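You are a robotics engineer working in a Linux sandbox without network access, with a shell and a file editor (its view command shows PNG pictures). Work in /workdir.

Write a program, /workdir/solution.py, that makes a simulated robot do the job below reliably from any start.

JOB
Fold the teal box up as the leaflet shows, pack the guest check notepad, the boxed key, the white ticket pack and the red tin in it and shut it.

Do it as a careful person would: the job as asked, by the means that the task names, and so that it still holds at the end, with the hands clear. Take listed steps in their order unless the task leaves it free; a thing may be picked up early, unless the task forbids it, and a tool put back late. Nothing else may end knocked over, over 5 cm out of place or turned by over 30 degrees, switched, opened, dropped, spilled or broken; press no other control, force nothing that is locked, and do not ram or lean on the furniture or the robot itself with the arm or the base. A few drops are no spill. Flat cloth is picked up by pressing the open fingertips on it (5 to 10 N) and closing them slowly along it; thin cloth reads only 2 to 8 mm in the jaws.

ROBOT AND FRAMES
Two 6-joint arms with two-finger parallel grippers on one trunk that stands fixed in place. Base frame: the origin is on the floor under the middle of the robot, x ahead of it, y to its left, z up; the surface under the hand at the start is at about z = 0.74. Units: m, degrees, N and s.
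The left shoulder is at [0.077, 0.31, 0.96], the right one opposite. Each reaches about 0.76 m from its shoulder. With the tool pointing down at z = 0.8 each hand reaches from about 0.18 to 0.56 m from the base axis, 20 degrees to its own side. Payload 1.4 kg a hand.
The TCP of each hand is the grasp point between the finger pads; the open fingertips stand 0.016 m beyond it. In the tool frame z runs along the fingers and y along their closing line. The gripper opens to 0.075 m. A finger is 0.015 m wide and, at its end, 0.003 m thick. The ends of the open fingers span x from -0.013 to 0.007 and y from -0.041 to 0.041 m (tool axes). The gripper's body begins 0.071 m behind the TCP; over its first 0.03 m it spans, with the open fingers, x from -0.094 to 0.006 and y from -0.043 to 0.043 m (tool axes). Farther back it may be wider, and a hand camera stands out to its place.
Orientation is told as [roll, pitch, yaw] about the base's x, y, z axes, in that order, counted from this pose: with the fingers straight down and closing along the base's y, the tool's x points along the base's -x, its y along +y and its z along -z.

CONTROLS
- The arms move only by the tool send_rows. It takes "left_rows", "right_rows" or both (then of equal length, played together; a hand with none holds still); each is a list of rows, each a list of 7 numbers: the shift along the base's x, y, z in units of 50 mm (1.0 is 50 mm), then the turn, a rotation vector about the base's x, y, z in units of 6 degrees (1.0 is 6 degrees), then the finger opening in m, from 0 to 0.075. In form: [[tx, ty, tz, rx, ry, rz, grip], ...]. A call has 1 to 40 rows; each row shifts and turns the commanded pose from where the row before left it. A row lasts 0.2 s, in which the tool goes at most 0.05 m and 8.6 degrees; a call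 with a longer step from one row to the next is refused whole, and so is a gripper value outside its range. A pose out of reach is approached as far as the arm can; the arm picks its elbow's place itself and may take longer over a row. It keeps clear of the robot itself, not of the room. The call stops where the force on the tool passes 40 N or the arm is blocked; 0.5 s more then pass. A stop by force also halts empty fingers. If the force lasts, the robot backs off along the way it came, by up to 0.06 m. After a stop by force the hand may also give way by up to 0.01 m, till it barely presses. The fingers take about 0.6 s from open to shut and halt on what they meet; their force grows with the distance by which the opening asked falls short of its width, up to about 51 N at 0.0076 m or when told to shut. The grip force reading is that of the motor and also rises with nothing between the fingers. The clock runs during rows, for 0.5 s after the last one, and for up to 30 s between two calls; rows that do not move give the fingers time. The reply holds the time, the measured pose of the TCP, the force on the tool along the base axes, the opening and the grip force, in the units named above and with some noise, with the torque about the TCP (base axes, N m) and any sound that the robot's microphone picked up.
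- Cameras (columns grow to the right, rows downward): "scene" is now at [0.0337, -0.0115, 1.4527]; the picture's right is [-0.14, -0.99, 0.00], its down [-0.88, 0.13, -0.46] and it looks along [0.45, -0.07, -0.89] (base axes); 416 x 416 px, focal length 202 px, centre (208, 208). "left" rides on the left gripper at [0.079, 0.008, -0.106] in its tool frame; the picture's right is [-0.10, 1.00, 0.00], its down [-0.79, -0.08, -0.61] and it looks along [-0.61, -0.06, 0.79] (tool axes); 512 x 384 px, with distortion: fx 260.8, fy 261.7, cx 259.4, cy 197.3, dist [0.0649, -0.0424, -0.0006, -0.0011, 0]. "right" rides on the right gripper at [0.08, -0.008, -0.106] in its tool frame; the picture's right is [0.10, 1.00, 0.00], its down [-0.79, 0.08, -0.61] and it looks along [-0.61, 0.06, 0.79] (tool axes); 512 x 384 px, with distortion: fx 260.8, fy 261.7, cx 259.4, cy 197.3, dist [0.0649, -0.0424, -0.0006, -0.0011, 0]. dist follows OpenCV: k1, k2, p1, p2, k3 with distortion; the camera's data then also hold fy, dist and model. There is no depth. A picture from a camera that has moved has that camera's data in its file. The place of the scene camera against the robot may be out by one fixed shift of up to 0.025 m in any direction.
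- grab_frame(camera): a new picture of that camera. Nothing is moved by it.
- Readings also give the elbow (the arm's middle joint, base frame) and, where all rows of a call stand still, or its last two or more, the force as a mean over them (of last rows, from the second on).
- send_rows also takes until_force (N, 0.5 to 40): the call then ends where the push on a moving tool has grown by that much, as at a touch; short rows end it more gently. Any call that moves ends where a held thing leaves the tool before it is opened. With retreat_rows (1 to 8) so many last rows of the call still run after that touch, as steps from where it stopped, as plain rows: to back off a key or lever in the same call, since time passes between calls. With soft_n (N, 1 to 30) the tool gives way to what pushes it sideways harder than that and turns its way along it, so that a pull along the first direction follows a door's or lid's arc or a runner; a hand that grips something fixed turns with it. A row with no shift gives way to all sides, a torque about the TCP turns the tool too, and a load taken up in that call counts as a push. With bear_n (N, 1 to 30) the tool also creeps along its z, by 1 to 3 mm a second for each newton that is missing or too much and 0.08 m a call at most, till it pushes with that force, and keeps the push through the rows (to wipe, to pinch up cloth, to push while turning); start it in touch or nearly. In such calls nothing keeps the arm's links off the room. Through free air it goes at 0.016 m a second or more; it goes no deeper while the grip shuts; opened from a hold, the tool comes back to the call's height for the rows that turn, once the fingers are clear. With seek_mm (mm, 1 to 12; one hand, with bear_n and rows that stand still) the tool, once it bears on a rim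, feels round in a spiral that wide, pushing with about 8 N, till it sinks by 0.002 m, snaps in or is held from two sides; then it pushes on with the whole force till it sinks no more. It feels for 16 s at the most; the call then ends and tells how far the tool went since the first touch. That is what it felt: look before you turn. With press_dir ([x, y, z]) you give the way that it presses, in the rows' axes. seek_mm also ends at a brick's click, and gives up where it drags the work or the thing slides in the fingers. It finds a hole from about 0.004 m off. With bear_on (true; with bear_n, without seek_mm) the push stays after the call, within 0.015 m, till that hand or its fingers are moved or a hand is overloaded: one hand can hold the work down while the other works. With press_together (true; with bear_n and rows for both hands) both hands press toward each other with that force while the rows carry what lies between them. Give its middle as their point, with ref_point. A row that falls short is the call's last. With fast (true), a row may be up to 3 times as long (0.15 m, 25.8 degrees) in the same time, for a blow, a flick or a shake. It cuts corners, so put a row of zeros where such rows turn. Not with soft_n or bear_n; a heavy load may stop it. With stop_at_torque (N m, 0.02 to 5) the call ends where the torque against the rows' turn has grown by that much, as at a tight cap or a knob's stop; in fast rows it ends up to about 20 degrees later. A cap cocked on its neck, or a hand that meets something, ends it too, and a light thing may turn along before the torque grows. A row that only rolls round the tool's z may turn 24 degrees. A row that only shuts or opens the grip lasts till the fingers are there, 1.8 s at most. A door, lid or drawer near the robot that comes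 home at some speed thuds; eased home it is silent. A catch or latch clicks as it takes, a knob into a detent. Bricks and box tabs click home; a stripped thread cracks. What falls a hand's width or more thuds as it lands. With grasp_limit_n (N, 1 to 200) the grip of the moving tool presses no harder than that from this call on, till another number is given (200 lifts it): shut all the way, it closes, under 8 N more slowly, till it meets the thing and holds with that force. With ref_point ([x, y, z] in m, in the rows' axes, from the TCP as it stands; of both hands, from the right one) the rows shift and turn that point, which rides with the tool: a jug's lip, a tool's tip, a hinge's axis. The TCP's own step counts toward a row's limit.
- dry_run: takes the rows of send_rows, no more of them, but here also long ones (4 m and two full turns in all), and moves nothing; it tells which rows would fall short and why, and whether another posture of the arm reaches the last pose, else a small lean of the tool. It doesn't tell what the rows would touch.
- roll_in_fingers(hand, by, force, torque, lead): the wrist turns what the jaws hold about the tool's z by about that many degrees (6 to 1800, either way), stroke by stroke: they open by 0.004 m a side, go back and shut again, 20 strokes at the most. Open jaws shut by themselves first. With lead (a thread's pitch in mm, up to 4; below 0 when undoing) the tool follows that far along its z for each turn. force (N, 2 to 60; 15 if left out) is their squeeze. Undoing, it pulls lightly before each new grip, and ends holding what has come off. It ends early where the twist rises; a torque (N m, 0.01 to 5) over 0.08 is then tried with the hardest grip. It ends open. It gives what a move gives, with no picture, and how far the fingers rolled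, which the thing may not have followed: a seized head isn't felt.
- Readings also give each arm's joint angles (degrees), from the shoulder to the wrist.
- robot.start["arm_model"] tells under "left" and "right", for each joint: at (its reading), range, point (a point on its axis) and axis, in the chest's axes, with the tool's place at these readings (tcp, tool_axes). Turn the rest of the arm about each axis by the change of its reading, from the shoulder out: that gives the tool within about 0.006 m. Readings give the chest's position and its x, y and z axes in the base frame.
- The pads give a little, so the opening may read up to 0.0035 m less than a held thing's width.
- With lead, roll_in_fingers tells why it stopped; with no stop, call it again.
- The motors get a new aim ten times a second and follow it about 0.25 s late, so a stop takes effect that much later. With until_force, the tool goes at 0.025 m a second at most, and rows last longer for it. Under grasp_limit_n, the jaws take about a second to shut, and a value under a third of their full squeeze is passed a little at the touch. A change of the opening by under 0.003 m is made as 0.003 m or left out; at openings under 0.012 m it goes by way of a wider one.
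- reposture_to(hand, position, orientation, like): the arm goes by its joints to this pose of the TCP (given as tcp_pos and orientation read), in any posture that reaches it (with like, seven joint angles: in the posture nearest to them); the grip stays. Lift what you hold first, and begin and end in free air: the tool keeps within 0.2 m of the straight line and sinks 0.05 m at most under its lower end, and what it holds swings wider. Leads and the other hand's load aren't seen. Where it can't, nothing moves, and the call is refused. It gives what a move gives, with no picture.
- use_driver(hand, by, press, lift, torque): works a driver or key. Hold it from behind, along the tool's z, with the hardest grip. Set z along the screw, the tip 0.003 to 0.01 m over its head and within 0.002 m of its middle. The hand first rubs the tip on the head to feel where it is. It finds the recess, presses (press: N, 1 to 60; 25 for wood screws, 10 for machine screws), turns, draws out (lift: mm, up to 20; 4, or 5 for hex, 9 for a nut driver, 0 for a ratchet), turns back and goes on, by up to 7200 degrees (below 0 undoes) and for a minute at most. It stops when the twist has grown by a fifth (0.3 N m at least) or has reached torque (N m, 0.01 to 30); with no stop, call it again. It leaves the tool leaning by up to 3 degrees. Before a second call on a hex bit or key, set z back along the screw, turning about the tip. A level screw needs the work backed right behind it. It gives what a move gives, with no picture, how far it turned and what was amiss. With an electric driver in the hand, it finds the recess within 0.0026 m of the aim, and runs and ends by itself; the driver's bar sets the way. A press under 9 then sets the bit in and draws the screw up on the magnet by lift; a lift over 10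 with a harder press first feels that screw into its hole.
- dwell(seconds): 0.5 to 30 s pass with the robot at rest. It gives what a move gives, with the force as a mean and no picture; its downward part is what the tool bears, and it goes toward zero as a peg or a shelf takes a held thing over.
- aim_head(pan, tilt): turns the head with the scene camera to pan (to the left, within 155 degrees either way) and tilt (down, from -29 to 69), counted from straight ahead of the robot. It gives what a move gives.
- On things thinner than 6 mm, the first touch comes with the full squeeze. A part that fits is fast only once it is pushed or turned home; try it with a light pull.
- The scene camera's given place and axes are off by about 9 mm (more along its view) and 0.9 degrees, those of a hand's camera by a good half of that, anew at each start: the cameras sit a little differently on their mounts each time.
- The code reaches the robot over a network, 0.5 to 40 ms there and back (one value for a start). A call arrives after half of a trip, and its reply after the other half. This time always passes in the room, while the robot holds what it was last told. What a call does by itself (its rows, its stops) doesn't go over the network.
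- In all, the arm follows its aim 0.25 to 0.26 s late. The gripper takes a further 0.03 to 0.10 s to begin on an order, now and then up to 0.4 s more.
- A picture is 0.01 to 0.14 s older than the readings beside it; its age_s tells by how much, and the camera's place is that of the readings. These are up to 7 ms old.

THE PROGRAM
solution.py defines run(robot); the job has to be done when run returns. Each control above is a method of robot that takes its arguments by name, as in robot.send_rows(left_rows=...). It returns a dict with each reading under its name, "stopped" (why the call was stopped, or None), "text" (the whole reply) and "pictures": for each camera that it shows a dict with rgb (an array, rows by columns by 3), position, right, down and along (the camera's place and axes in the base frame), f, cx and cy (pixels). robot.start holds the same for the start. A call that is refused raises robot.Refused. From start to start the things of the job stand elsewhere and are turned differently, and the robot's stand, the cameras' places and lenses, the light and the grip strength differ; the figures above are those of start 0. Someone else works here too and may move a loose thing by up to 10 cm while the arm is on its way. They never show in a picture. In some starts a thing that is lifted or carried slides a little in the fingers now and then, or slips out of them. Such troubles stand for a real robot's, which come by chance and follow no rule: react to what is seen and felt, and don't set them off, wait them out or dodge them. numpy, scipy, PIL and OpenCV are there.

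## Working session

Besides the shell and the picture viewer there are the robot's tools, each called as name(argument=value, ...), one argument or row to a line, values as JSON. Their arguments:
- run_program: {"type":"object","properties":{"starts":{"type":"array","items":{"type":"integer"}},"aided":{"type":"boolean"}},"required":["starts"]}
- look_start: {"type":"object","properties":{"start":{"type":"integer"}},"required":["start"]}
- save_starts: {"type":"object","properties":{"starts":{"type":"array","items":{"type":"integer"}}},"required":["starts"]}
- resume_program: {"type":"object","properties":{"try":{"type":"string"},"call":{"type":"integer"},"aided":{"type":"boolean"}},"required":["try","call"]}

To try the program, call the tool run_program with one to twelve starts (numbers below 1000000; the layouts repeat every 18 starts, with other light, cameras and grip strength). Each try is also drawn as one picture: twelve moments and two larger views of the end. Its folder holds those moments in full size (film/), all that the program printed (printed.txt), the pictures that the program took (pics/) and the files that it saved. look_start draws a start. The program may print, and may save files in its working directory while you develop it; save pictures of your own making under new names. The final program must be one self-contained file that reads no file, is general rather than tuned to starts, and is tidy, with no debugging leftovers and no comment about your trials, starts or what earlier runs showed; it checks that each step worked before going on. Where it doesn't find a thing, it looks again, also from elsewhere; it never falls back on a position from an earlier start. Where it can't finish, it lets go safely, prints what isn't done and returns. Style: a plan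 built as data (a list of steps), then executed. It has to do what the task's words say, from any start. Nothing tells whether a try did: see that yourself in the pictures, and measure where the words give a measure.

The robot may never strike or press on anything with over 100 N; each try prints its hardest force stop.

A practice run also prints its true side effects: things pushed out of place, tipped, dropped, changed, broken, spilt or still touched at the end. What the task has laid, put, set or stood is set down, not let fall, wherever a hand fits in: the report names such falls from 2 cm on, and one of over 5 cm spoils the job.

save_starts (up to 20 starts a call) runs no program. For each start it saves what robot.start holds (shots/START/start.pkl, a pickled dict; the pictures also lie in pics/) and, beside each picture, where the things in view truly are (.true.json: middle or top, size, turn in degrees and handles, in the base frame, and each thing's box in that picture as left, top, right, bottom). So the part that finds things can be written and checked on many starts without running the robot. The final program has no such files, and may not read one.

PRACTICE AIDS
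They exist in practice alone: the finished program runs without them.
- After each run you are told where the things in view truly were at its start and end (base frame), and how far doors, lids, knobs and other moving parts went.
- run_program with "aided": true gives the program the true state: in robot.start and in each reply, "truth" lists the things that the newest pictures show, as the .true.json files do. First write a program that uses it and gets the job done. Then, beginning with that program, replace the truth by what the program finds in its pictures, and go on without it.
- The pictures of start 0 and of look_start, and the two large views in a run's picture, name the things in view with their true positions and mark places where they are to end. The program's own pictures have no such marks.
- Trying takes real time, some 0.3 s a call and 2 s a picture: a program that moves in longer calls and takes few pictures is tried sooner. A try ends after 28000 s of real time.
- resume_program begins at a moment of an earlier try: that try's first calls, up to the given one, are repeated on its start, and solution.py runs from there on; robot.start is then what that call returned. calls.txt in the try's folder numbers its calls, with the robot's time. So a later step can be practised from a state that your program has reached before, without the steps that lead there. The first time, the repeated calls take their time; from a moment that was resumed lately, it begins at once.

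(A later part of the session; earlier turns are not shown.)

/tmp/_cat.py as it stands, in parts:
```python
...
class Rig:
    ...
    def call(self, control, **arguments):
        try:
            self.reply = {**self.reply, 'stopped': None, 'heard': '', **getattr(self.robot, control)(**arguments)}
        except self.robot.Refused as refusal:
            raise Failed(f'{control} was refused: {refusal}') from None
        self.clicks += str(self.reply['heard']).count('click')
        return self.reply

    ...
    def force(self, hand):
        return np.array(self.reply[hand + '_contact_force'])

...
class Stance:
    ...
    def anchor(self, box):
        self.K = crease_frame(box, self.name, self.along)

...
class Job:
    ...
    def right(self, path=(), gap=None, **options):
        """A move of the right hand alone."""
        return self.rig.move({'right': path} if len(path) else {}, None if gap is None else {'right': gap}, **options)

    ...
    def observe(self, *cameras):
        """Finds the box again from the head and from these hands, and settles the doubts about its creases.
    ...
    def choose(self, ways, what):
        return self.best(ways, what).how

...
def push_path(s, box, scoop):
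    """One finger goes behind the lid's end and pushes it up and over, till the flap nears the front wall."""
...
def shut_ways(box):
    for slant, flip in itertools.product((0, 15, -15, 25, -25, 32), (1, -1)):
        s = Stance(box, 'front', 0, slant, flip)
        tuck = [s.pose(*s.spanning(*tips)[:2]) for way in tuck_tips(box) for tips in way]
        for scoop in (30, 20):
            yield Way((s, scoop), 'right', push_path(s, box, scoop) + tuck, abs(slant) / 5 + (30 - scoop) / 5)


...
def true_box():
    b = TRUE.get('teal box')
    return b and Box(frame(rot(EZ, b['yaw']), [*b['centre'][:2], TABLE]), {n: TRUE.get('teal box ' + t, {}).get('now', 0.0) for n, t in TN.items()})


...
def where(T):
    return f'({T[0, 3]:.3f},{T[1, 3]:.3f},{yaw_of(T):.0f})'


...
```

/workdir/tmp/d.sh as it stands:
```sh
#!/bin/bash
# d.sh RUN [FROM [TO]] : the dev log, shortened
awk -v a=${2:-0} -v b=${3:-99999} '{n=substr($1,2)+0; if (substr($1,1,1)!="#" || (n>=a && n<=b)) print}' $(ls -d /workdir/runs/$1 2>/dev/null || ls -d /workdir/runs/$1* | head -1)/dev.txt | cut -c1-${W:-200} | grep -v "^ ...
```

View /workdir/tmp/a.png

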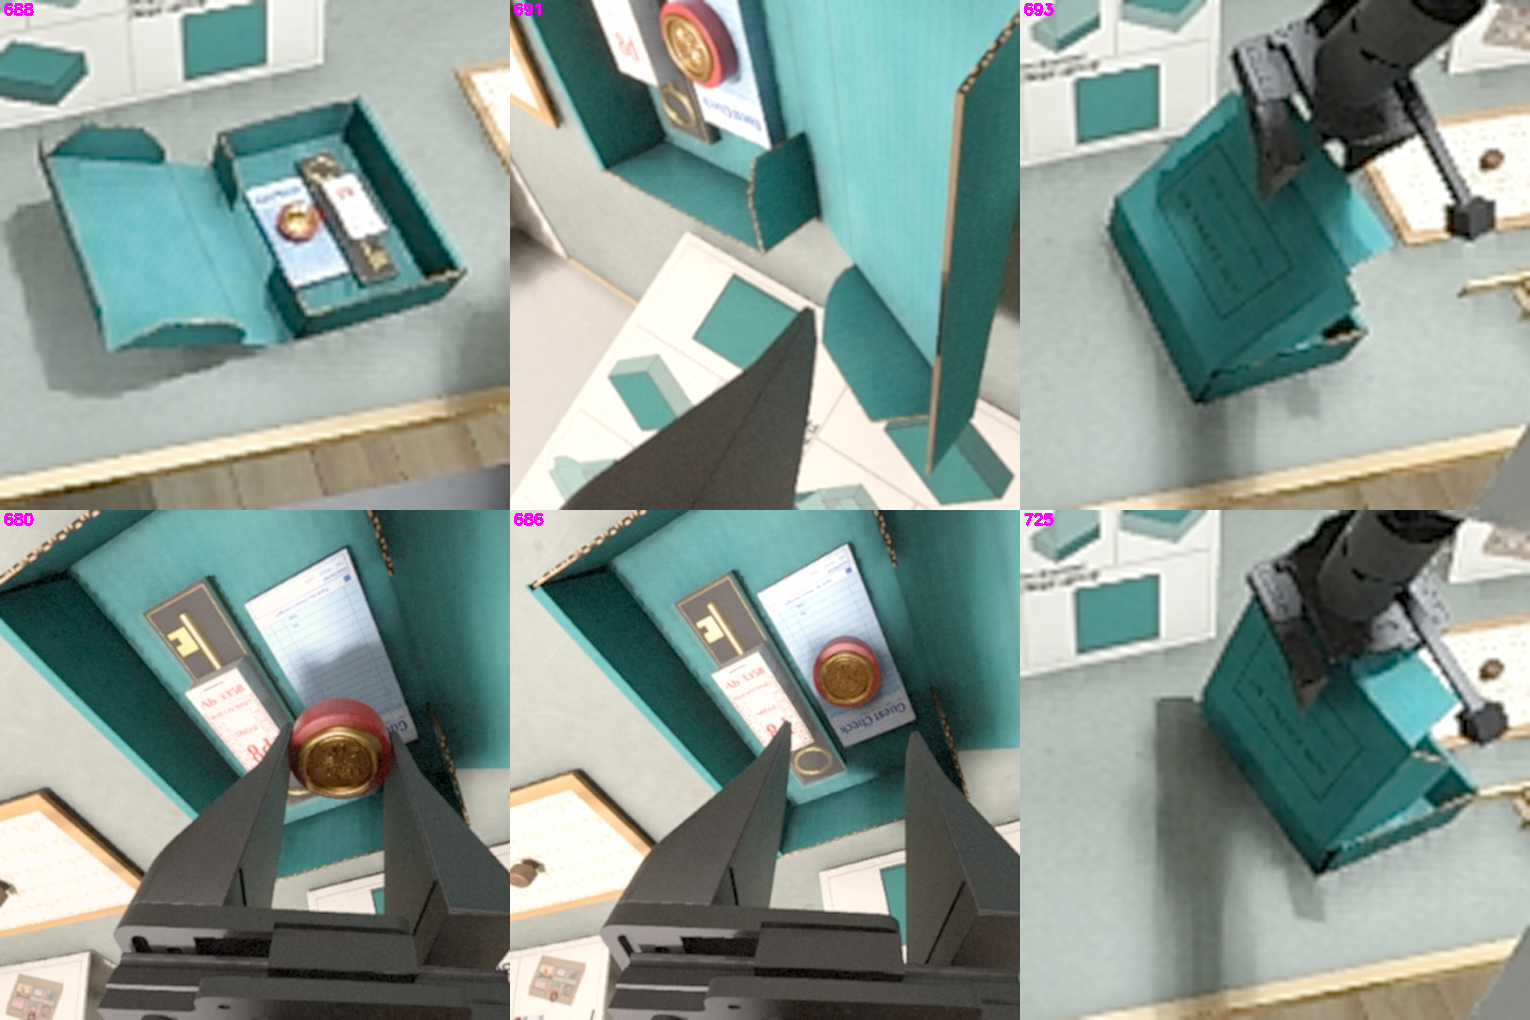

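```bash
cd /workdir && cat build.sh final.sh; W=170 tmp/d.sh 082_start1006 406 560 | grep -v "spot\|planted\|pry\|climbed\|held" | head -50; sed -n 1,250p src/fold.py
```

```text
#!/bin/bash
# build.sh [EXPERIMENT [RUN CALL [STEP]]]
cd /workdir/src; cat $(cat ORDER) dev.py $1 > ../solution.py
python3 - "$2" "$3" "$4" >> ../solution.py <<'P'
import sys,pickle,glob,base64,zlib,numpy as np
if sys.argv[1]:
    n=int(sys.argv[2]);a=dict(pickle.load(open((glob.glob(f'/workdir/runs/{sys.argv[1]}/log.pkl') or glob.glob(f'/workdir/runs/{sys.argv[1]}*/log.pkl'))[0],'rb'))[n-1]['after'],n=n)
    if a['table']: a['table']={k:(v.astype(np.float16).astype(np.float32) if getattr(v,'ndim',0)==2 and v.dtype==float else v) for k,v in a['table'].items() if k!='cells'}
    if sys.argv[3]: a['step']=int(sys.argv[3])
    print('\n\nRESUME =',repr(base64.b64encode(zlib.compress(pickle.dumps(a))).decode()))
else: print('\n\nRESUME = None')
P
python3 -m py_compile ../solution.py
#!/bin/bash
cd /workdir/src; cat $(cat ORDER) | grep -v '^ *\(note\|trace\)(' > ../solution.py
cd ..; python3 -m py_compile solution.py && grep -n "note(\|trace(\|say(" solution.py; wc -l solution.py
#406   see right (0.485,-0.414,20) shares [0.87, 0.87] [159, 161] wing-:92>85
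#406 STEP 9 fold up the second wing t=719
#406  choose the wing+ right wing+ along 0.215 slant 0 flip -1 cost 0.0 room 30 merit 12.0
#409   see right (0.485,-0.413,20) shares [0.85]  
#418  choose the wing+ right wing+ along 0.215 slant 0 flip -1 cost 0.0 room 30 merit 12.0
#421   see right (0.490,-0.410,20) shares [0.81, 0.82, 0.68, 0.69] [77, 77, 56, 48] wing+:0>5
#431  choose the wing+ right wing+ along 0.215 slant 0 flip -1 cost 0.0 room 30 merit 11.3
#434   see right (0.490,-0.409,20) shares [0.83, 0.83, 0.85, 0.69] [77, 80, 81, 49] wing+:0>3
#444  choose the wing+ right wing+ along 0.215 slant 0 flip -1 cost 0.0 room 30 merit 11.3
#447   see right (0.492,-0.409,21) shares [0.84, 0.84] [80, 79] wing+:13>14
#461  choose the wing+ right wing+ along 0.215 slant 0 flip -1 cost 0.0 room 30 merit 11.6
#464   see right (0.491,-0.411,22) shares [0.84]  
#468    wing+ pinned [-36   1  27   3] lean 1.9 gap 63.9 0.1 F [ 2  0 18] 0.63 
#476    wing+ swept [-35   0 -26   7] lean 37.5 gap 11.7 6.1 F [0 0 9] -0.23 
#478  choose the wing+ right wing+ along 0.215 slant 0 flip -1 cost 0.0 room 30 merit 12.0
#481   see right (0.491,-0.412,22) shares [0.82, 0.72] [80, 64] wing+:92>91
#481 STEP 10 fold up the flap t=842
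#481  choose the flap right flap along 0.000 slant 0 flip 1 cost 0.0 room 16 merit 12.0
#484   see right (0.491,-0.411,22) shares [0.78]  
#494  choose the flap right flap along 0.000 slant 0 flip 1 cost 0.0 room 16 merit 12.0
#497   see right (0.489,-0.409,22) shares [0.77, 0.77, 0.76, 0.4] [55, 58, 58, -2] flap:0>5
#507  choose the flap right flap along 0.000 slant 0 flip 1 cost 0.0 room 16 merit 12.0
#510   see right (0.489,-0.406,22) shares [0.73, 0.76] [55, 58] flap:13>14
#524  choose the flap right flap along 0.000 slant 0 flip 1 cost 0.0 room 16 merit 12.0
#527   see right (0.493,-0.410,22) shares [0.68]  
#527 STEP 11 fold up the back wall t=914
#527  arrange fold_back (0.493,-0.410,22) worth -121.1 best 11.7 (0.430,-0.340,30) gain 131.8
#527  slide right side- along 0.000 slant 0 flip -1 cost 0.0 room 99 (0.493,-0.410,22) -> (0.430,-0.340,30)
#530   see right (0.492,-0.411,22) shares [0.64]  
#538   see right (0.431,-0.341,30) shares [0.65]  
#538  arrange fold_back (0.431,-0.341,30) worth 11.7 best 11.7 (0.430,-0.340,30) gain -0.0
#538  choose the front wall right front along 0.000 slant 0 flip -1 cost 3.3 room 30 merit 8.7
#541   see right (0.432,-0.340,30) shares [0.68]  
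#545    front tipped [-146  149 -144  155] lean 74.2 gap 5.8 54.0 F [ 1 -1  3] 0.17 
#546    front back [-3 36  3 36] lean 0.3 gap 5.8 53.5 F [-3 -2  0] 0.01 
#548    front heel 0 [-7 34  8 34] lean -0.1 gap 14.8 0.0 F [-1 -1  0] -0.01 
#549    front heel 0 [-7 25  8 25] lean -0.2 gap 14.8 0.0 F [ 1 -1  1] -0.00 
#552    front heel 8 [-2 23  4 23] lean -0.2 gap 6.4 6.5 F [-1 -2 10] -0.01 
#553    front heel 15 [-2 22  4 22] lean -0.2 gap 6.4 6.6 F [-1 -1 16] -0.02 
#554    front heel 28 [-4 19  3 19] lean -0.3 gap 6.4 6.3 F [ 0  1 26] -0.04 
#555    front heel 30 [-6 20  1 20] lean -1.1 gap 6.5 7.1 F [ 3 -2 23] -0.13 
#560   see right (0.433,-0.337,30) shares [0.61, 0.41] [135, 53] back:27>26
#560 STEP 12 lay the box ready t=973
#560  arrange lay_ready (0.433,-0.337,30) worth 4.6 best 9.3 (0.430,-0.340,5) gain 4.2
#560  slide right side- along 0.000 slant 0 flip -1 cost 0.0 room 99 (0.433,-0.337,30) -> (0.430,-0.340,5)


SIDES = ('side-', 'side+')
EARS = ('front ear+', 'back ear+', 'back ear-', 'front ear-')
HEEL = np.array([-.06, 0, -.055])

# For each kind of panel: where along its crease it may be taken, and how far the hand leans over with it.
# The flap is left well short of square, since its spring against the front wall is what keeps the lid shut.
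FOLDS = {'side': ((0, -.02, .02), 32), 'inner': ((0, -.015, .015, -.034, .034), 0),
         'wing': ((.215, .205, .225), 32), 'flap': ((0, .02, -.02, .04), 16)}
SWEEP = np.linspace((2, .064), (38, .037), 9)
SQUEEZE = (.031, .026, .021, .017, .013, .009)
PINCHED = .017
PRESS = 21
EAR_BEND = 153

# How the front wall stands after it was pulled up, after the inner wall was rolled but did not hold, and when it is locked.
RAISED = {'front': 50, 'top': 2, 'inner': 46}
SPRUNG = {'front': 51, 'top': 22, 'inner': 68}, {'front': 53, 'top': 46, 'inner': 64}
LOCKED = {'front': 90, 'top': 88, 'inner': 92, 'front ear-': 90, 'front ear+': 90, 'side-': 89, 'side+': 89}


def set_after(bend):
    """The angle that a crease springs back to after it was held bent that far."""
    return .635 * bend - 6.3


def panel_ways(box, name, pry_lean=30, also=lambda s: []):
    places, lean = FOLDS[name.rstrip('+-')]
    others = rim_points(box, [n for n in NAMES if name not in carried_by(n)], .012)
    for along, slant, flip in itertools.product(places, (0, -15, 15, -30, 30), (1, -1)):
        s = Stance(box, name, along, slant, flip)
        wide = [s.pose(-2, (.025, 0)), s.pose(pry_lean, (-.01, 0), -OPEN / 2), s.pose(0, (.025, .07))]
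        narrow = [s.pose(lean, polar(.035, 90 + lean)), s.pose(0, (0, .11))]
        if lean > 20:
            wide.append(s.pose(0, s.pin, -OPEN / 2))
            narrow.append(s.pose(SWEEP[-1][0], s.pin, -PINCHED / 2))
        room = min(clear_of(others, wide, OPEN), clear_of(others, narrow, .018))
        yield Way(s, 'right', wide + narrow + also(s), abs(slant) / 3 + 30 * abs(along - places[0]), room,
                  [s.point((-.002, 0)), s.point((.063, 0))], PRESS)


def hover(job, s):
    job.rig.travel({'right': s.pose(0, (.025, .07))}, grip={'right': OPEN}, height=TABLE + .14, rest=2)
    job.observe('right')
    s.anchor(job.box)


def take_stance(job, name, ways):
    """Hovers over a panel, with the box laid anew if it lies badly for that."""
    for _ in range(3):
        if max(job.merit(way)[0] for way in ways(job.box)) < -50:
            arrange(job, ways(job.box))
        before = job.box.T
        way = job.best(ways(job.box), f'the {name}')
        hover(job, way.how)
        if job.merit(way, (job.box.T @ inv(before))[None])[0] > -50:
            return way.how
    raise Failed(f'the box does not stay where a hand gets at the {name}')


def plant(job, s, x, gap, lean):
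    """Brings the inner fingertip to just over the card at a place. Gives the place that has to be aimed at for that."""
    aim = x
    for _ in range(3):
        job.right([s.pose(lean, (aim, .012), -gap / 2)], gap)
        job.right([s.pose(lean, (aim, .003), -gap / 2)], step=.006, rest=1)
        miss = s.tip(job.rig, -gap / 2)[0] - x
        if abs(miss) < .003:
            break
        aim -= .8 * miss
    return aim


def check_footing(job, s, lean=0):
    rig = job.rig
    if abs(s.tip(rig, -rig.gap('right') / 2)[1] - CARD) > .008 or abs(s.lean(rig) - lean) > 5:
        raise Failed(f'the fingertips found no level footing at the {s.name}')


def pry(job, s, most):
    """Bends a flat panel up a little: one fingertip holds the card down, the other lifts the panel by its cut edge.
    Tells how far the hand leant with the edge still on the fingertip."""
    rig, inside = job.rig, .014
    wide = min(OPEN, s.length + inside + .008)
    aim = plant(job, s, -inside, wide, -1.5)
    job.right([s.pressing(force, -1.5, (aim, CARD / 2), -wide / 2, (0, -s.flip * wide / 4, TIP)) for force in (3, 16)], step=.025, rest=1)
    trace(job, s, 'planted')
    check_footing(job, s)
    job.right(gap=0, grasp_limit_n=8, rest=3)
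    gap, held, lag = rig.gap('right'), 0, 0
    place = (s.tip(rig, -gap / 2)[0], CARD / 2)
    stages = [[0, 2], [4], [8, 12], [16, 20, 24], *np.array_split(np.arange(27, most + 1, 3), most // 20)]
    for leans, limit in zip(stages, (9, 10, 12, 11, 10, 11)):
        job.right([s.pressing(PRESS, lean + lag, place, -gap / 2) for lean in leans], grasp_limit_n=limit, turn=8.4)
        trace(job, s, 'prying')
        if rig.gap('right') < s.length - .012 or rig.reply['stopped']:
            break
        if rig.gap('right') > s.length - .009 and rig.reply['right_grip_force'] > 3:
            held = s.lean(rig)
        lag = np.clip(lag + .5 * (leans[-1] - s.lean(rig)), 0, 4)
    trace(job, s, 'pry', True)
    lean, place = s.lean(rig), (s.tip(rig, -rig.gap('right') / 2)[0], CARD / 2)
    easing = [s.pressing(force, share * lean, place, -OPEN / 2) for force, share in ((10, .8), (5, .6), (2, .4), (0, .2))]
    job.right(easing + [s.pose(0, (place[0], z), -OPEN / 2) for z in (.01, .06)], OPEN, rest=1)
    return held


def climb(job, s):
    """Shuts the jaws on a panel that stands up a little, rising with it till it is upright between them."""
    start = job.box.angles[s.name]
    depth = s.length * np.sin(np.radians(min(start + 2, 22))) + .001
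    stages = [(gap, np.degrees(np.arctan2(depth, gap))) for gap in (s.length - .008, .036, .028, .021, .015, .009, 0)]
    path, gaps = zip(*[(s.pressing(6 * (start < 30), 0, polar(s.length, angle) - (0, depth), gap / 2), gap)
                       for gap, angle in stages if angle > min(start, 85) - 8])
    if start < 30:
        aim = plant(job, s, -.010, OPEN, -1)
        job.right([s.pressing(5, -1, (aim, CARD / 2), -OPEN / 2)], step=.008, rest=1)
        check_footing(job, s)
    else:
        out, up = polar(s.length, start)
        job.right([s.pose(0, (out / 2, z)) for z in (.07, up - depth)], out + .028, step=.02, rest=1)
    job.right(path[:1] * 4, gaps[0] + np.linspace(.0105, 0, 4), grasp_limit_n=200, rest=2)
    job.right(path[1:] or path, gaps[1:] or gaps, rest=1)
    for limit in (45, 200):
        job.right(gap=0, grasp_limit_n=limit)
    trace(job, s, 'climbed', True)
    return job.holds_card() and s.tip(job.rig)[1] > s.length / 2


def take_panel(job, name, ways, pry_lean=30):
    """Ends with the panel upright between the jaws, and gives the hand's stance."""
    for _ in range(12):
        s = take_stance(job, name, ways)
        if job.box.angles[name] < 10:
            job.expect({}, {name: 15}, {name: 32}, {name: 50})
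            if pry(job, s, pry_lean) > pry_lean - 9:
                job.expect({name: 13}, {name: 30})
        elif climb(job, s):
            return s
        else:
            job.right([s.pose(0, (.025, .06))], OPEN, rest=2)
            job.expect({name: 5}, {name: 35}, {name: 55})
    raise Failed(f'the fingers did not get hold of the {name}')


def bend(job, s, lean, seconds, result):
    """Leans over with the panel in the jaws, holds it there a while, and lets it spring back to the result."""
    x, radius = s.tip(job.rig)
    s.K = s.K @ frame(None, [x, 0, 0])
    job.expect({s.name: result}, {s.name: result - 25}, {s.name: 15})
    job.right([s.pressing(6, tilt, polar(radius, 90 + tilt)) for tilt in np.linspace(0, lean, 6)[1:]], rest=2)
    job.rig.call('dwell', seconds=seconds)
    if job.holds_card() and s.lean(job.rig) > lean - 8:
        job.expect({})
    trace(job, s, 'held', True)
    job.right([s.pose(tilt, polar(radius, 90 + tilt)) for tilt in np.linspace(lean, 0, 5)[1:]])
    job.right([s.pose(0, polar(radius, angle)) for angle in (86, 80)], .03, rest=1)
    job.right([s.pose(0, (.01, .08))], rest=2)


def overbend(job, s):
    """One fingertip pins the card down while the other sweeps the panel over, so far that it springs back to square.
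    Tells whether the panel was felt to come to its stop."""
    rig, (leans, gaps) = job.rig, SWEEP.T
    job.right([s.pose(0, (-.03, up), -OPEN / 2) for up in (.07, .028)], OPEN, step=.025)
    pin = np.array([plant(job, s, s.pin[0], gaps[0], leans[0]), CARD / 2])
    job.right([s.pressing(force, leans[0], pin, -gaps[0] / 2) for force in (3, 18)], step=.02, rest=1)
    trace(job, s, 'pinned')
    check_footing(job, s, leans[0])
    path = [s.pressing(PRESS, lean, pin, -gap / 2) for lean, gap in SWEEP]
    steady, met = job.right(path, gaps, rest=1, grasp_limit_n=200), False
    for gap in SQUEEZE:
        if steady and not met:
            steady = job.right([s.pressing(PRESS, leans[-1], pin, -PINCHED / 2)], gap, rest=1)
            met = rig.reply['right_grip_force'] > 1.8 and rig.call('dwell', seconds=1)['right_grip_force'] > 1.3
    if steady:
        rig.call('dwell', seconds=10)
        trace(job, s, 'swept', True)
        job.right(path[::-2], gaps[::-2], turn=8.4)
    job.right([s.pose(0, pin + (0, up), -gaps[0] / 2) for up in (.003, .01, .09)], gaps[0], step=.025, rest=2)
    return steady and met


def fold_panel(job, name):
    """Folds up a side, a wing or the flap."""
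    def ways(box):
        return panel_ways(box, name)

    _, lean = FOLDS[name.rstrip('+-')]
    bent = set_after(90 + lean)
    wanted = bent if name == 'flap' else 87 if name in SIDES else 92
    if job.box.angles[name] >= wanted - 10 and not job.doubts:
        return
    arrange(job, ways(job.box))
    job.rig.park('left')
    if job.box.angles[name] < 50:
        bend(job, take_panel(job, name, ways), lean, 8 if wanted == bent else 1, bent)
    for tries in range(5):
        s = take_stance(job, name, ways)
        leans_out = name in SIDES and tries < 3 and job.measured[name] < wanted - 3.5
        if job.box.angles[name] >= wanted - 10 and not leans_out:
            return
        if job.box.angles[name] < 50 or tries == 4:
            break
        job.expect({name: 76})
        if overbend(job, s):
            job.expect({name: wanted}, {name: 64})
    raise Failed(f'the {name} did not stay up')


def fold_side(job, count):
    """Folds up the side that is easier to get at, unless that many are up. The first is the handle by which the box is slid."""
    order = sorted(SIDES, key=lambda n: -job.box.angles[n] - max(job.merit(way)[0] for way in panel_ways(job.box, n)))
    fold_panel(job, order[count - 1])


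def loosen_inner_wall(job):
    """Bends the inner wall up a little while no ears stand in the hand's way."""
    def ways(box):
        return panel_ways(box, 'inner', 39)

    if job.box.angles['inner'] < 28:
        arrange(job, ways(job.box))
        bend(job, take_panel(job, 'inner', ways, 39), 0, 2, 44)
        job.observe('right')
    if job.box.angles['inner'] < 28:
        raise Failed('the inner wall did not stay up')


def hold_ways(box):
    """The left hand's fingertips on the far end of the blank, clear of the right arm at the back ears."""
    stands = list(itertools.product((-.03, .03), (.26, .30), (30, 40, 20), (-90, -60, 60, 90)))
    points = apply(box.T, np.array([(x, y, CARD) for x, y, _, _ in stands]))
    poses = [tip_pose(leaning('left', point, pitch, 0, spin), point) for point, (_, _, pitch, spin) in zip(points, stands)]
    rooms = arms_apart(poses, [T for name in ('back ear-', 'back ear+') for way in ear_ways(box, name)[::2] for T in way.poses])
    for (x, _, pitch, spin), point, T, room in zip(stands, points, poses, rooms):
        yield Way(T, 'left', [T], abs(pitch - 30) / 10 + abs(abs(spin) - 90) / 30 + (x > 0) + max(35 - room, 0) / 3, rests=[point], force=18)


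def hold_down(job):
    """The left hand pins the lid to the table, unless it does so already."""
    rig = job.rig
    if rig.pose('left')[2, 3] > TABLE + .03 or rig.force('left')[2] < 8:
        T = job.choose(hold_ways(job.box), 'the lid')
        rig.travel({'left': shifted(T, .015 * EZ)}, grip={'left': 0}, height=TABLE + .10)
        rig.move({'left': [T]}, step=.006)
        rig.move({'left': [loaded('left', T, -18 * EZ)]}, step=.02, rest=1)
```

```bash
cd /workdir && cat > src/e_push.py <<'E'


def main(job):
    rig = job.rig
    def tell(tag):
        rig.call('grab_frame', camera='scene'); rig.call('grab_frame', camera='right')
        t = true_box()
        print(tag, where(t.T), ' '.join(f'{n}:{a:.0f}' for n, a in t.angles.items()), rig.force('right').round())
    tell('start')
    s, scoop = job.choose(shut_ways(job.box), 'the lid')
    job.observe('right')
    print({n: round(a) for n, a in job.measured.items()})
    s.anchor(job.box)
    path = push_path(s, job.box, scoop)
    for k, T in enumerate(path):
        job.right([T], step=.015, rest=1)
        if k > 4:
            tell(k)
E
./build.sh e_push.py 082_start1006 691; sed -n 250,480p src/fold.py
```

```text
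def ear_pose(box, name, angle, flip):
    K = crease_frame(box.bent({PANELS[name][0]: 89}), name, np.sign(PANELS[name][3][0, 0]) * (HX + .033))
    out, top = K[:3, :3] @ rot(EY, -angle) @ EX, K[:3, 1] * np.sign(K[2, 1])
    return tip_pose(axes(-top, flip * out), K[:3, 3] + out * (.035 + .004 * flip))


def raised(T, lean):
    """The right hand lifted off a pose, and leaning back toward its shoulder so as to reach that far."""
    axis = np.cross(unit((T[:3, 3] - joint_lines('right')[0][0]) * (1, 1, 0)), EZ)
    return shifted(about(axis, apply(T, TIP * EZ), lean) @ T, .06 * EZ)


def ear_ways(box, name):
    ways = []
    for flip, lean in itertools.product((1, -1), (0, 12)):
        poses = [ear_pose(box, name, angle, flip) for angle in (0, 45, 90, EAR_BEND)]
        ways.append(Way((flip, lean), 'right', poses + [raised(T, lean) for T in poses[::2]], lean / 8))
    return ways


def fold_ear(job, name):
    """An ear has to spring back no farther than square, or it jams on the wall that comes up against it."""
    rig, wanted = job.rig, set_after(EAR_BEND)
    flip, lean = job.choose(ear_ways(job.box, name), f'the {name}')
    start = job.box.angles[name]

    def poses(*angles):
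        return [ear_pose(job.box, name, angle, flip) for angle in angles]

    rig.travel({'right': raised(*poses(start), lean)}, grip={'right': .045}, height=TABLE + .10, rest=2)
    job.observe('right')
    job.right([raised(*poses(start), lean), *poses(start)], step=.03, rest=1)
    job.right(gap=0, grasp_limit_n=200, rest=2)
    if not job.holds_card():
        raise Failed(f'the {name} is not between the fingers')
    job.expect({name: wanted}, {name: 45}, {name: 10})
    job.right(poses(*np.linspace(start, EAR_BEND, 20)[1:]), turn=8.4, rest=1)
    rig.call('dwell', seconds=8)
    if not job.holds_card():
        raise Failed(f'the {name} slipped out of the fingers')
    job.expect({})
    trace(job, Stance(job.box, 'side' + name[-1], 0, 0, 1), name, True)
    job.right(poses(*np.linspace(EAR_BEND, wanted, 9)[1:]), turn=8.4, rest=1)
    job.right(gap=.025, rest=1)
    job.right([raised(*poses(wanted), lean)])


def fold_ears(job):
    ears = [name for name in EARS if job.box.angles[name] < 60]
    arrange(job, hold_ways(job.box), *(ear_ways(job.box, name) for name in ears))
    hold_down(job)
    for name in ears:
        fold_ear(job, name)


def on_inner(front, inner, radius):
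    """The place that far up the inner wall, with both walls' angles counted from the table."""
    return polar(WALL + .0044, front) + polar(radius, inner)


def raise_ways(box):
    def upright(s):
        return [Stance(box, 'front', s.along, s.slant, s.flip).pose(55, on_inner(88, 145, .038))]

    return panel_ways(box, 'inner', 0, upright)


def raise_front(job):
    """Pulls the front wall upright by the inner wall; both spring back half way."""
    s = job.choose(raise_ways(job.box), 'the inner wall')
    hover(job, s)
    if not climb(job, s):
        raise Failed('the fingers did not get hold of the inner wall')
    radius = s.tip(job.rig)[1]
    s = Stance(job.box, 'front', s.along, s.slant, s.flip)
    job.expect(RAISED, {'front': 20}, {'front': 0})
    way = [(5, 92), (15, 100), (30, 112), (45, 124), (60, 134), (75, 141), (88, 145)]
    job.right([s.pressing(polar(-3, f) + polar(f / 70, f + 90), w - 90, on_inner(f, w, radius)) for f, w in way], rest=2)
    job.rig.call('dwell', seconds=4)
    trace(job, s, 'raised', True)
    job.right([s.pose(w - 90, on_inner(f, w, radius)) for f, w in ((70, 122), (50, 100))])
    job.right(gap=.025, rest=1)
    job.right([s.pose(10, on_inner(50, 100, .075)), s.pose(0, (.03, .15))], rest=2)
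    job.observe('right')
    if job.box.angles['front'] < 28:
        raise Failed('the front wall did not come up')


def ridge_stance(box, flip):
    """The jaws astride the front wall, so slanted that the heel of the hand comes down on its ridge."""
    return Stance(box, 'front', .055 * flip, 25 * flip, flip)


def ridge_ways(box):
    return [Way(flip, 'right', [ridge_stance(box, flip).pose(0, (0, z)) for z in (0, .09)], flip > 0) for flip in (1, -1)]


def roll_ways(box):
    for way in ridge_ways(box):
        s = Stance(box, 'front', .025 * way.how, 0, way.how)
        yield Way(s, 'right', [*way.poses, s.pose(-35, (.07, .09)), s.pose(-45, (-.015, .06)), s.pose(0, (0, .02))], way.cost)


def roll_inner(job, s):
    """Pushes the front wall up against the ears and wipes the inner wall over them, till the double wall is between the jaws."""
    front, inner, gap = job.box.angles['front'], sum(job.box.angles[n] for n in ('front', 'top', 'inner')), .045

    def pushing(share, clear):
        f, w = front + share * (88 - front), inner + share * (148 - inner)
        return s.pose(-35, on_inner(f, w, .030) + polar(clear, w - 90), -gap / 2)

    job.rig.travel({'right': shifted(pushing(0, .018), .02 * EZ)}, grip={'right': gap})
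    job.right([pushing(0, .018)], step=.025)
    job.right([pushing(share, .004) for share in np.linspace(0, 1, 5)], step=.012, rest=1)
    trace(job, s, 'up', True)
    for angle, radius, force in ((160, .033, 1), (180, .036, 2), (200, .039, 3), (220, .042, 5), (235, .044, 6), (250, .045, 6), (260, .046, 5), (270, .047, 4)):
        tip = np.array([-.002, WALL + .003]) + polar(radius, angle) + polar(.002, angle - 90)
        lean, place, gap = s.spanning(tip, (.003, min(.046, tip[1])))
        job.right([s.pressing(force, lean, place)], gap if angle < 270 else 0, step=.01, rest=1, grasp_limit_n=200)
    trace(job, s, 'rolled', True)
    if not job.holds_card(.003, .010) or s.tip(job.rig)[1] > .046:
        raise Failed('the inner wall did not roll over the ears')


def press_ridge(job, s, x, inward, force, lean=0, height=.018):
    place = np.array([x, .058]) - polar(.058 - height, 90 + lean)
    job.right([s.pressing((-inward, -force), lean, place, spot=HEEL)], step=.01, turn=5, rest=2)
    trace(job, s, f'heel {force}', True)


def press_home(job, s, x):
    """Squeezes the double wall lightly and presses it down with the heel of the hand, so that its tabs go into the floor."""
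    press_ridge(job, s, x, 0, 0, 0, .022)
    for limit in (12, 8):
        job.right(gap=0, grasp_limit_n=limit, rest=2)
    for inward, down in ((0, 8), (0, 15), (0, 28), (6, 30)):
        press_ridge(job, s, x, inward, down)
    job.right(gap=0, grasp_limit_n=200, rest=2)
    job.right([s.pose(0, (x, .03))], .02, rest=2)


def leave_front(job, s):
    job.right([s.pose(0, (-.002, z)) for z in (.045, .06, .09)], OPEN, step=.02, rest=2)
    job.observe('right')


def lock_inner(job, s):
    """Flattens the ridge with the heel of the hand and presses the wall home, till its tabs have clicked."""
    rig = job.rig
    x, clicks = s.tip(rig)[0], rig.clicks
    job.right([s.pose(0, (x, .028))], .020, rest=1)
    s = ridge_stance(job.box, s.flip)
    press_ridge(job, s, x + .002, 0, 0, -3, .03)
    for force in (25, 28, 30):
        press_ridge(job, s, x + .002, 0, 12, -3)
        press_ridge(job, s, x + .002, 6, force, -3)
        press_home(job, s, x)
        if rig.clicks >= clicks + 2:
            job.expect(LOCKED, *SPRUNG)
            break
    leave_front(job, s)


def fold_front(job):
    """Front wall up, inner wall rolled over the ears and clicked into the floor."""
    if job.doubts:
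        s = ridge_stance(job.box, job.choose(ridge_ways(job.box), 'the front wall'))
        job.rig.travel({'right': s.pose(0, (-.002, .10))}, grip={'right': OPEN}, height=TABLE + .14, rest=2)
        job.observe('right')
    if job.box.angles['front'] > 80:
        return
    flat = job.box.angles['front'] < 28
    arrange(job, hold_ways(job.box), roll_ways(job.box), *([raise_ways(job.box)] if flat else []))
    hold_down(job)
    if flat:
        raise_front(job)
    s = job.choose(roll_ways(job.box), 'the front wall')
    job.expect({}, *SPRUNG, RAISED, LOCKED)
    roll_inner(job, s)
    lock_inner(job, s)
    if job.box.angles['front'] < 80:
        raise Failed('the inner wall did not click home')


def tipped(box, angle):
    return box.T @ about(-EX, (0, HY, CARD / 2), angle) @ inv(box.T)


def tip_ways(box):
    lid = rim_points(box, ('lid', 'flap', 'wing-', 'wing+'))
    for slant, flip, most in itertools.product((0, -15, 15), (1, -1), (85, 75)):
        s = Stance(box, 'front', 0, slant, flip)
        T = s.pose(0, (-.002, .032))
        poses = [tipped(box, angle) @ T for angle in np.linspace(0, most, 5)]
        after = [shifted(T, .06 * EZ), ridge_stance(box, flip).pose(0, (0, 0))]
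        yield Way((s, most), 'right', poses + after, (85 - most) / 3 + abs(slant) / 5, clear_of(lid, poses, .006),
                  [apply(box.T, (x, HY, 0)) for x in (-.05, .05)])


def fold_back(job):
    """Creases the back wall by tipping the tray over toward the lid, which the table holds back."""
    rig = job.rig
    if job.box.angles['back'] > 18:
        return
    arrange(job, tip_ways(job.box))
    s, most = job.choose(tip_ways(job.box), 'the front wall')
    rig.travel({'right': s.pose(0, (-.002, .09))}, grip={'right': .035}, height=TABLE + .12, rest=1)
    job.observe('right')
    s.anchor(job.box)
    job.right([s.pose(0, (-.002, z)) for z in (.09, .032)], step=.03, rest=1)
    job.right(gap=0, grasp_limit_n=200, rest=2)
    if not job.holds_card(.003, .009):
        raise Failed('the front wall is not between the fingers')
    T = rig.pose('right')
    path = [tipped(job.box, angle) @ T for angle in np.linspace(0, most, 13)]
    job.expect({'back': .55 * most - 14}, {'back': 0})
    job.right([loaded('right', P, -1.5 * EZ) for P in path[1:]], step=.01, turn=4, rest=1)
    rig.call('dwell', seconds=10)
    trace(job, s, 'tipped', True)
    job.right(path[-2::-1], step=.02, rest=1)
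    trace(job, s, 'back', True)
    x = s.tip(rig)[0]
    job.right(gap=.015, rest=2)
    s = ridge_stance(job.box, s.flip)
    press_ridge(job, s, x, 0, 0, 0, .032)
    press_home(job, s, x)
    leave_front(job, s)
    if job.box.angles['back'] < 18:
        raise Failed('the back wall did not come up')
```

resume_program(
  try="082_start1006",
  call=691,
  aided=true,
)

```text
start 1006: the program ran to its end; ended at 1268 s after 24 calls; force stops 0; side effects: order box lid is still touched; picture: runs/085_start1006/film.png
truly, at the start (base frame, m): teal box middle [0.43, -0.277, 0.741], turned 15.0 degrees; guest check notepad middle [0.46, 0.153, 0.748], turned -28.0 degrees; teal box inside top [0.43, -0.276, 0.742], turned 15.0 degrees; boxed key middle [0.333, 0.161, 0.748], turned -73.0 degrees; white ticket pack middle [0.551, 0.19, 0.748], turned 160.0 degrees; red tin middle [0.67, 0.078, 0.748], turned 168.0 degrees; teal box back wall middle [0.404, -0.178, 0.741], turned to -0.0 degrees (shut 90.0, open 0.0); teal box lid middle [0.378, -0.083, 0.741], turned to 0.0 degrees (shut 90.0, open 0.0); teal box left back ear middle [0.28, -0.212, 0.741], turned to 0.0 degrees (shut 90.0, open 0.0); teal box left lid wing middle [0.263, -0.11, 0.741], turned to 0.0 degrees (shut 90.0, open 0.0); teal box left side middle [0.306, -0.31, 0.741], turned to 0.0 degrees (shut 90.0, open 0.0); teal box right back ear middle [0.528, -0.146, 0.741], turned to 0.0 degrees (shut 90.0, open 0.0); teal box lid flap middle [0.354, 0.008, 0.741], turned to -0.0 degrees (shut 90.0, open 0.0); teal box right lid wing middle [0.492, -0.049, 0.741], turned to 0.0 degrees (shut 90.0, open 0.0); teal box right side middle [0.554, -0.244, 0.741], turned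 to 0.0 degrees (shut 90.0, open 0.0); teal box front wall middle [0.457, -0.376, 0.741], turned to -0.0 degrees (shut 90.0, open 0.0)
truly, at the end (base frame, m): teal box middle [0.433, -0.346, 0.741], turned 7.0 degrees; guest check notepad middle [0.429, -0.316, 0.75], turned -83.0 degrees; boxed key middle [0.439, -0.371, 0.75], turned 7.0 degrees; white ticket pack middle [0.436, -0.37, 0.766], turned 97.0 degrees; red tin middle [0.431, -0.316, 0.766], turned 101.0 degrees; teal box lid flap middle [0.437, -0.379, 0.907], turned to 60.8 degrees (shut 90.0, open 0.0); teal box lid middle [0.43, -0.314, 0.853], turned to 36.0 degrees (shut 90.0, open 0.0); teal box wall top middle [0.442, -0.418, 0.796], turned to 87.8 degrees (shut 90.0, open 0.0); teal box left lid wing middle [0.333, -0.345, 0.844], turned to 83.6 degrees (shut 90.0, open 0.0); teal box right lid wing middle [0.528, -0.323, 0.843], turned to 91.6 degrees (shut 90.0, open 0.0); teal box inner wall middle [0.441, -0.415, 0.769], turned to 91.5 degrees (shut 90.0, open 0.0); teal box front wall middle [0.442, -0.42, 0.769], turned to 89.5 degrees (shut 90.0, open 0.0); teal box right front ear middle [0.513, -0.41, 0.768], turned to 89.6 degrees (shut 90.0, open 0.0); teal box left side middle [0.333, -0.358, 0.769], turned to 90.1 degrees (shut 90.0, open 0.0); teal box back wall middle [0.425, -0.272, 0.769], turned to 90.5 degrees (shut 90.0, open 0.0); teal box right side middle [0.534, -0.335, 0.769], turned to 90.0 degrees (shut 90.0, open 0.0)
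truly, parts that move: teal box back wall turns from 90 (shut) to 0 (open) degrees: -0 at the start, -1 to 90.5 on the way, 90.5 at the end; teal box lid turns from 90 (shut) to 0 (open) degrees: 0 at the start, -1.3 to 36 on the way, 36 at the end; teal box left back ear turns from 90 (shut) to 0 (open) degrees: 0 at the start, -13.9 to 152.3 on the way, 90 at the end; teal box left lid wing turns from 90 (shut) to 0 (open) degrees: 0 at the start, 0 to 154.9 on the way, 83.6 at the end; teal box left side turns from 90 (shut) to 0 (open) degrees: 0 at the start, 0 to 144.6 on the way, 90.1 at the end; teal box right back ear turns from 90 (shut) to 0 (open) degrees: 0 at the start, -10.1 to 152.4 on the way, 90 at the end; teal box lid flap turns from 90 (shut) to 0 (open) degrees: -0 at the start, -0 to 105.3 on the way, 60.8 at the end; teal box right lid wing turns from 90 (shut) to 0 (open) degrees: 0 at the start, 0 to 153.7 on the way, 91.6 at the end
start (0.432,-0.338,6) front:0 top:88 inner:0 back:28 lid:-1 flap:61 side-:0 wing-:84 front ear-:0 back ear-:88 side+:90 wing+:92 front ear+:0 back ear+:89 [-0.  1.  0.]
{'front': 89, 'top': 88, 'inner': 93, 'back': 28, 'lid': -2, 'flap': 61, 'side-': 89, 'wing-': 92, 'front ear-': 90, 'back ear-': 91, 'side+': 91, 'wing+': 92, 'front ear+': 90, 'back ear+': 89}
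5 (0.432,-0.338,6) front:0 top:88 inner:0 back:72 lid:6 flap:61 side-:90 wing-:84 front ear-:0 back ear-:89 side+:90 wing+:92 front ear+:0 back ear+:89 [-3.  0. -1.]
6 (0.432,-0.338,6) front:90 top:88 inner:91 back:88 lid:7 flap:61 side-:90 wing-:84 front ear-:0 back ear-:90 side+:90 wing+:92 front ear+:0 back ear+:90 [-1.  0. -0.]
7 (0.433,-0.346,7) front:90 top:88 inner:92 back:90 lid:17 flap:61 side-:90 wing-:84 front ear-:0 back ear-:90 side+:90 wing+:92 front ear+:0 back ear+:90 [0. 0. 0.]
8 (0.433,-0.346,7) front:90 top:88 inner:92 back:90 lid:35 flap:61 side-:90 wing-:84 front ear-:0 back ear-:90 side+:90 wing+:92 front ear+:90 back ear+:90 [-1.  1.  2.]
9 (0.433,-0.346,7) front:90 top:88 inner:92 back:90 lid:36 flap:61 side-:90 wing-:84 front ear-:0 back ear-:90 side+:90 wing+:92 front ear+:90 back ear+:90 [-3.  4.  9.]
```

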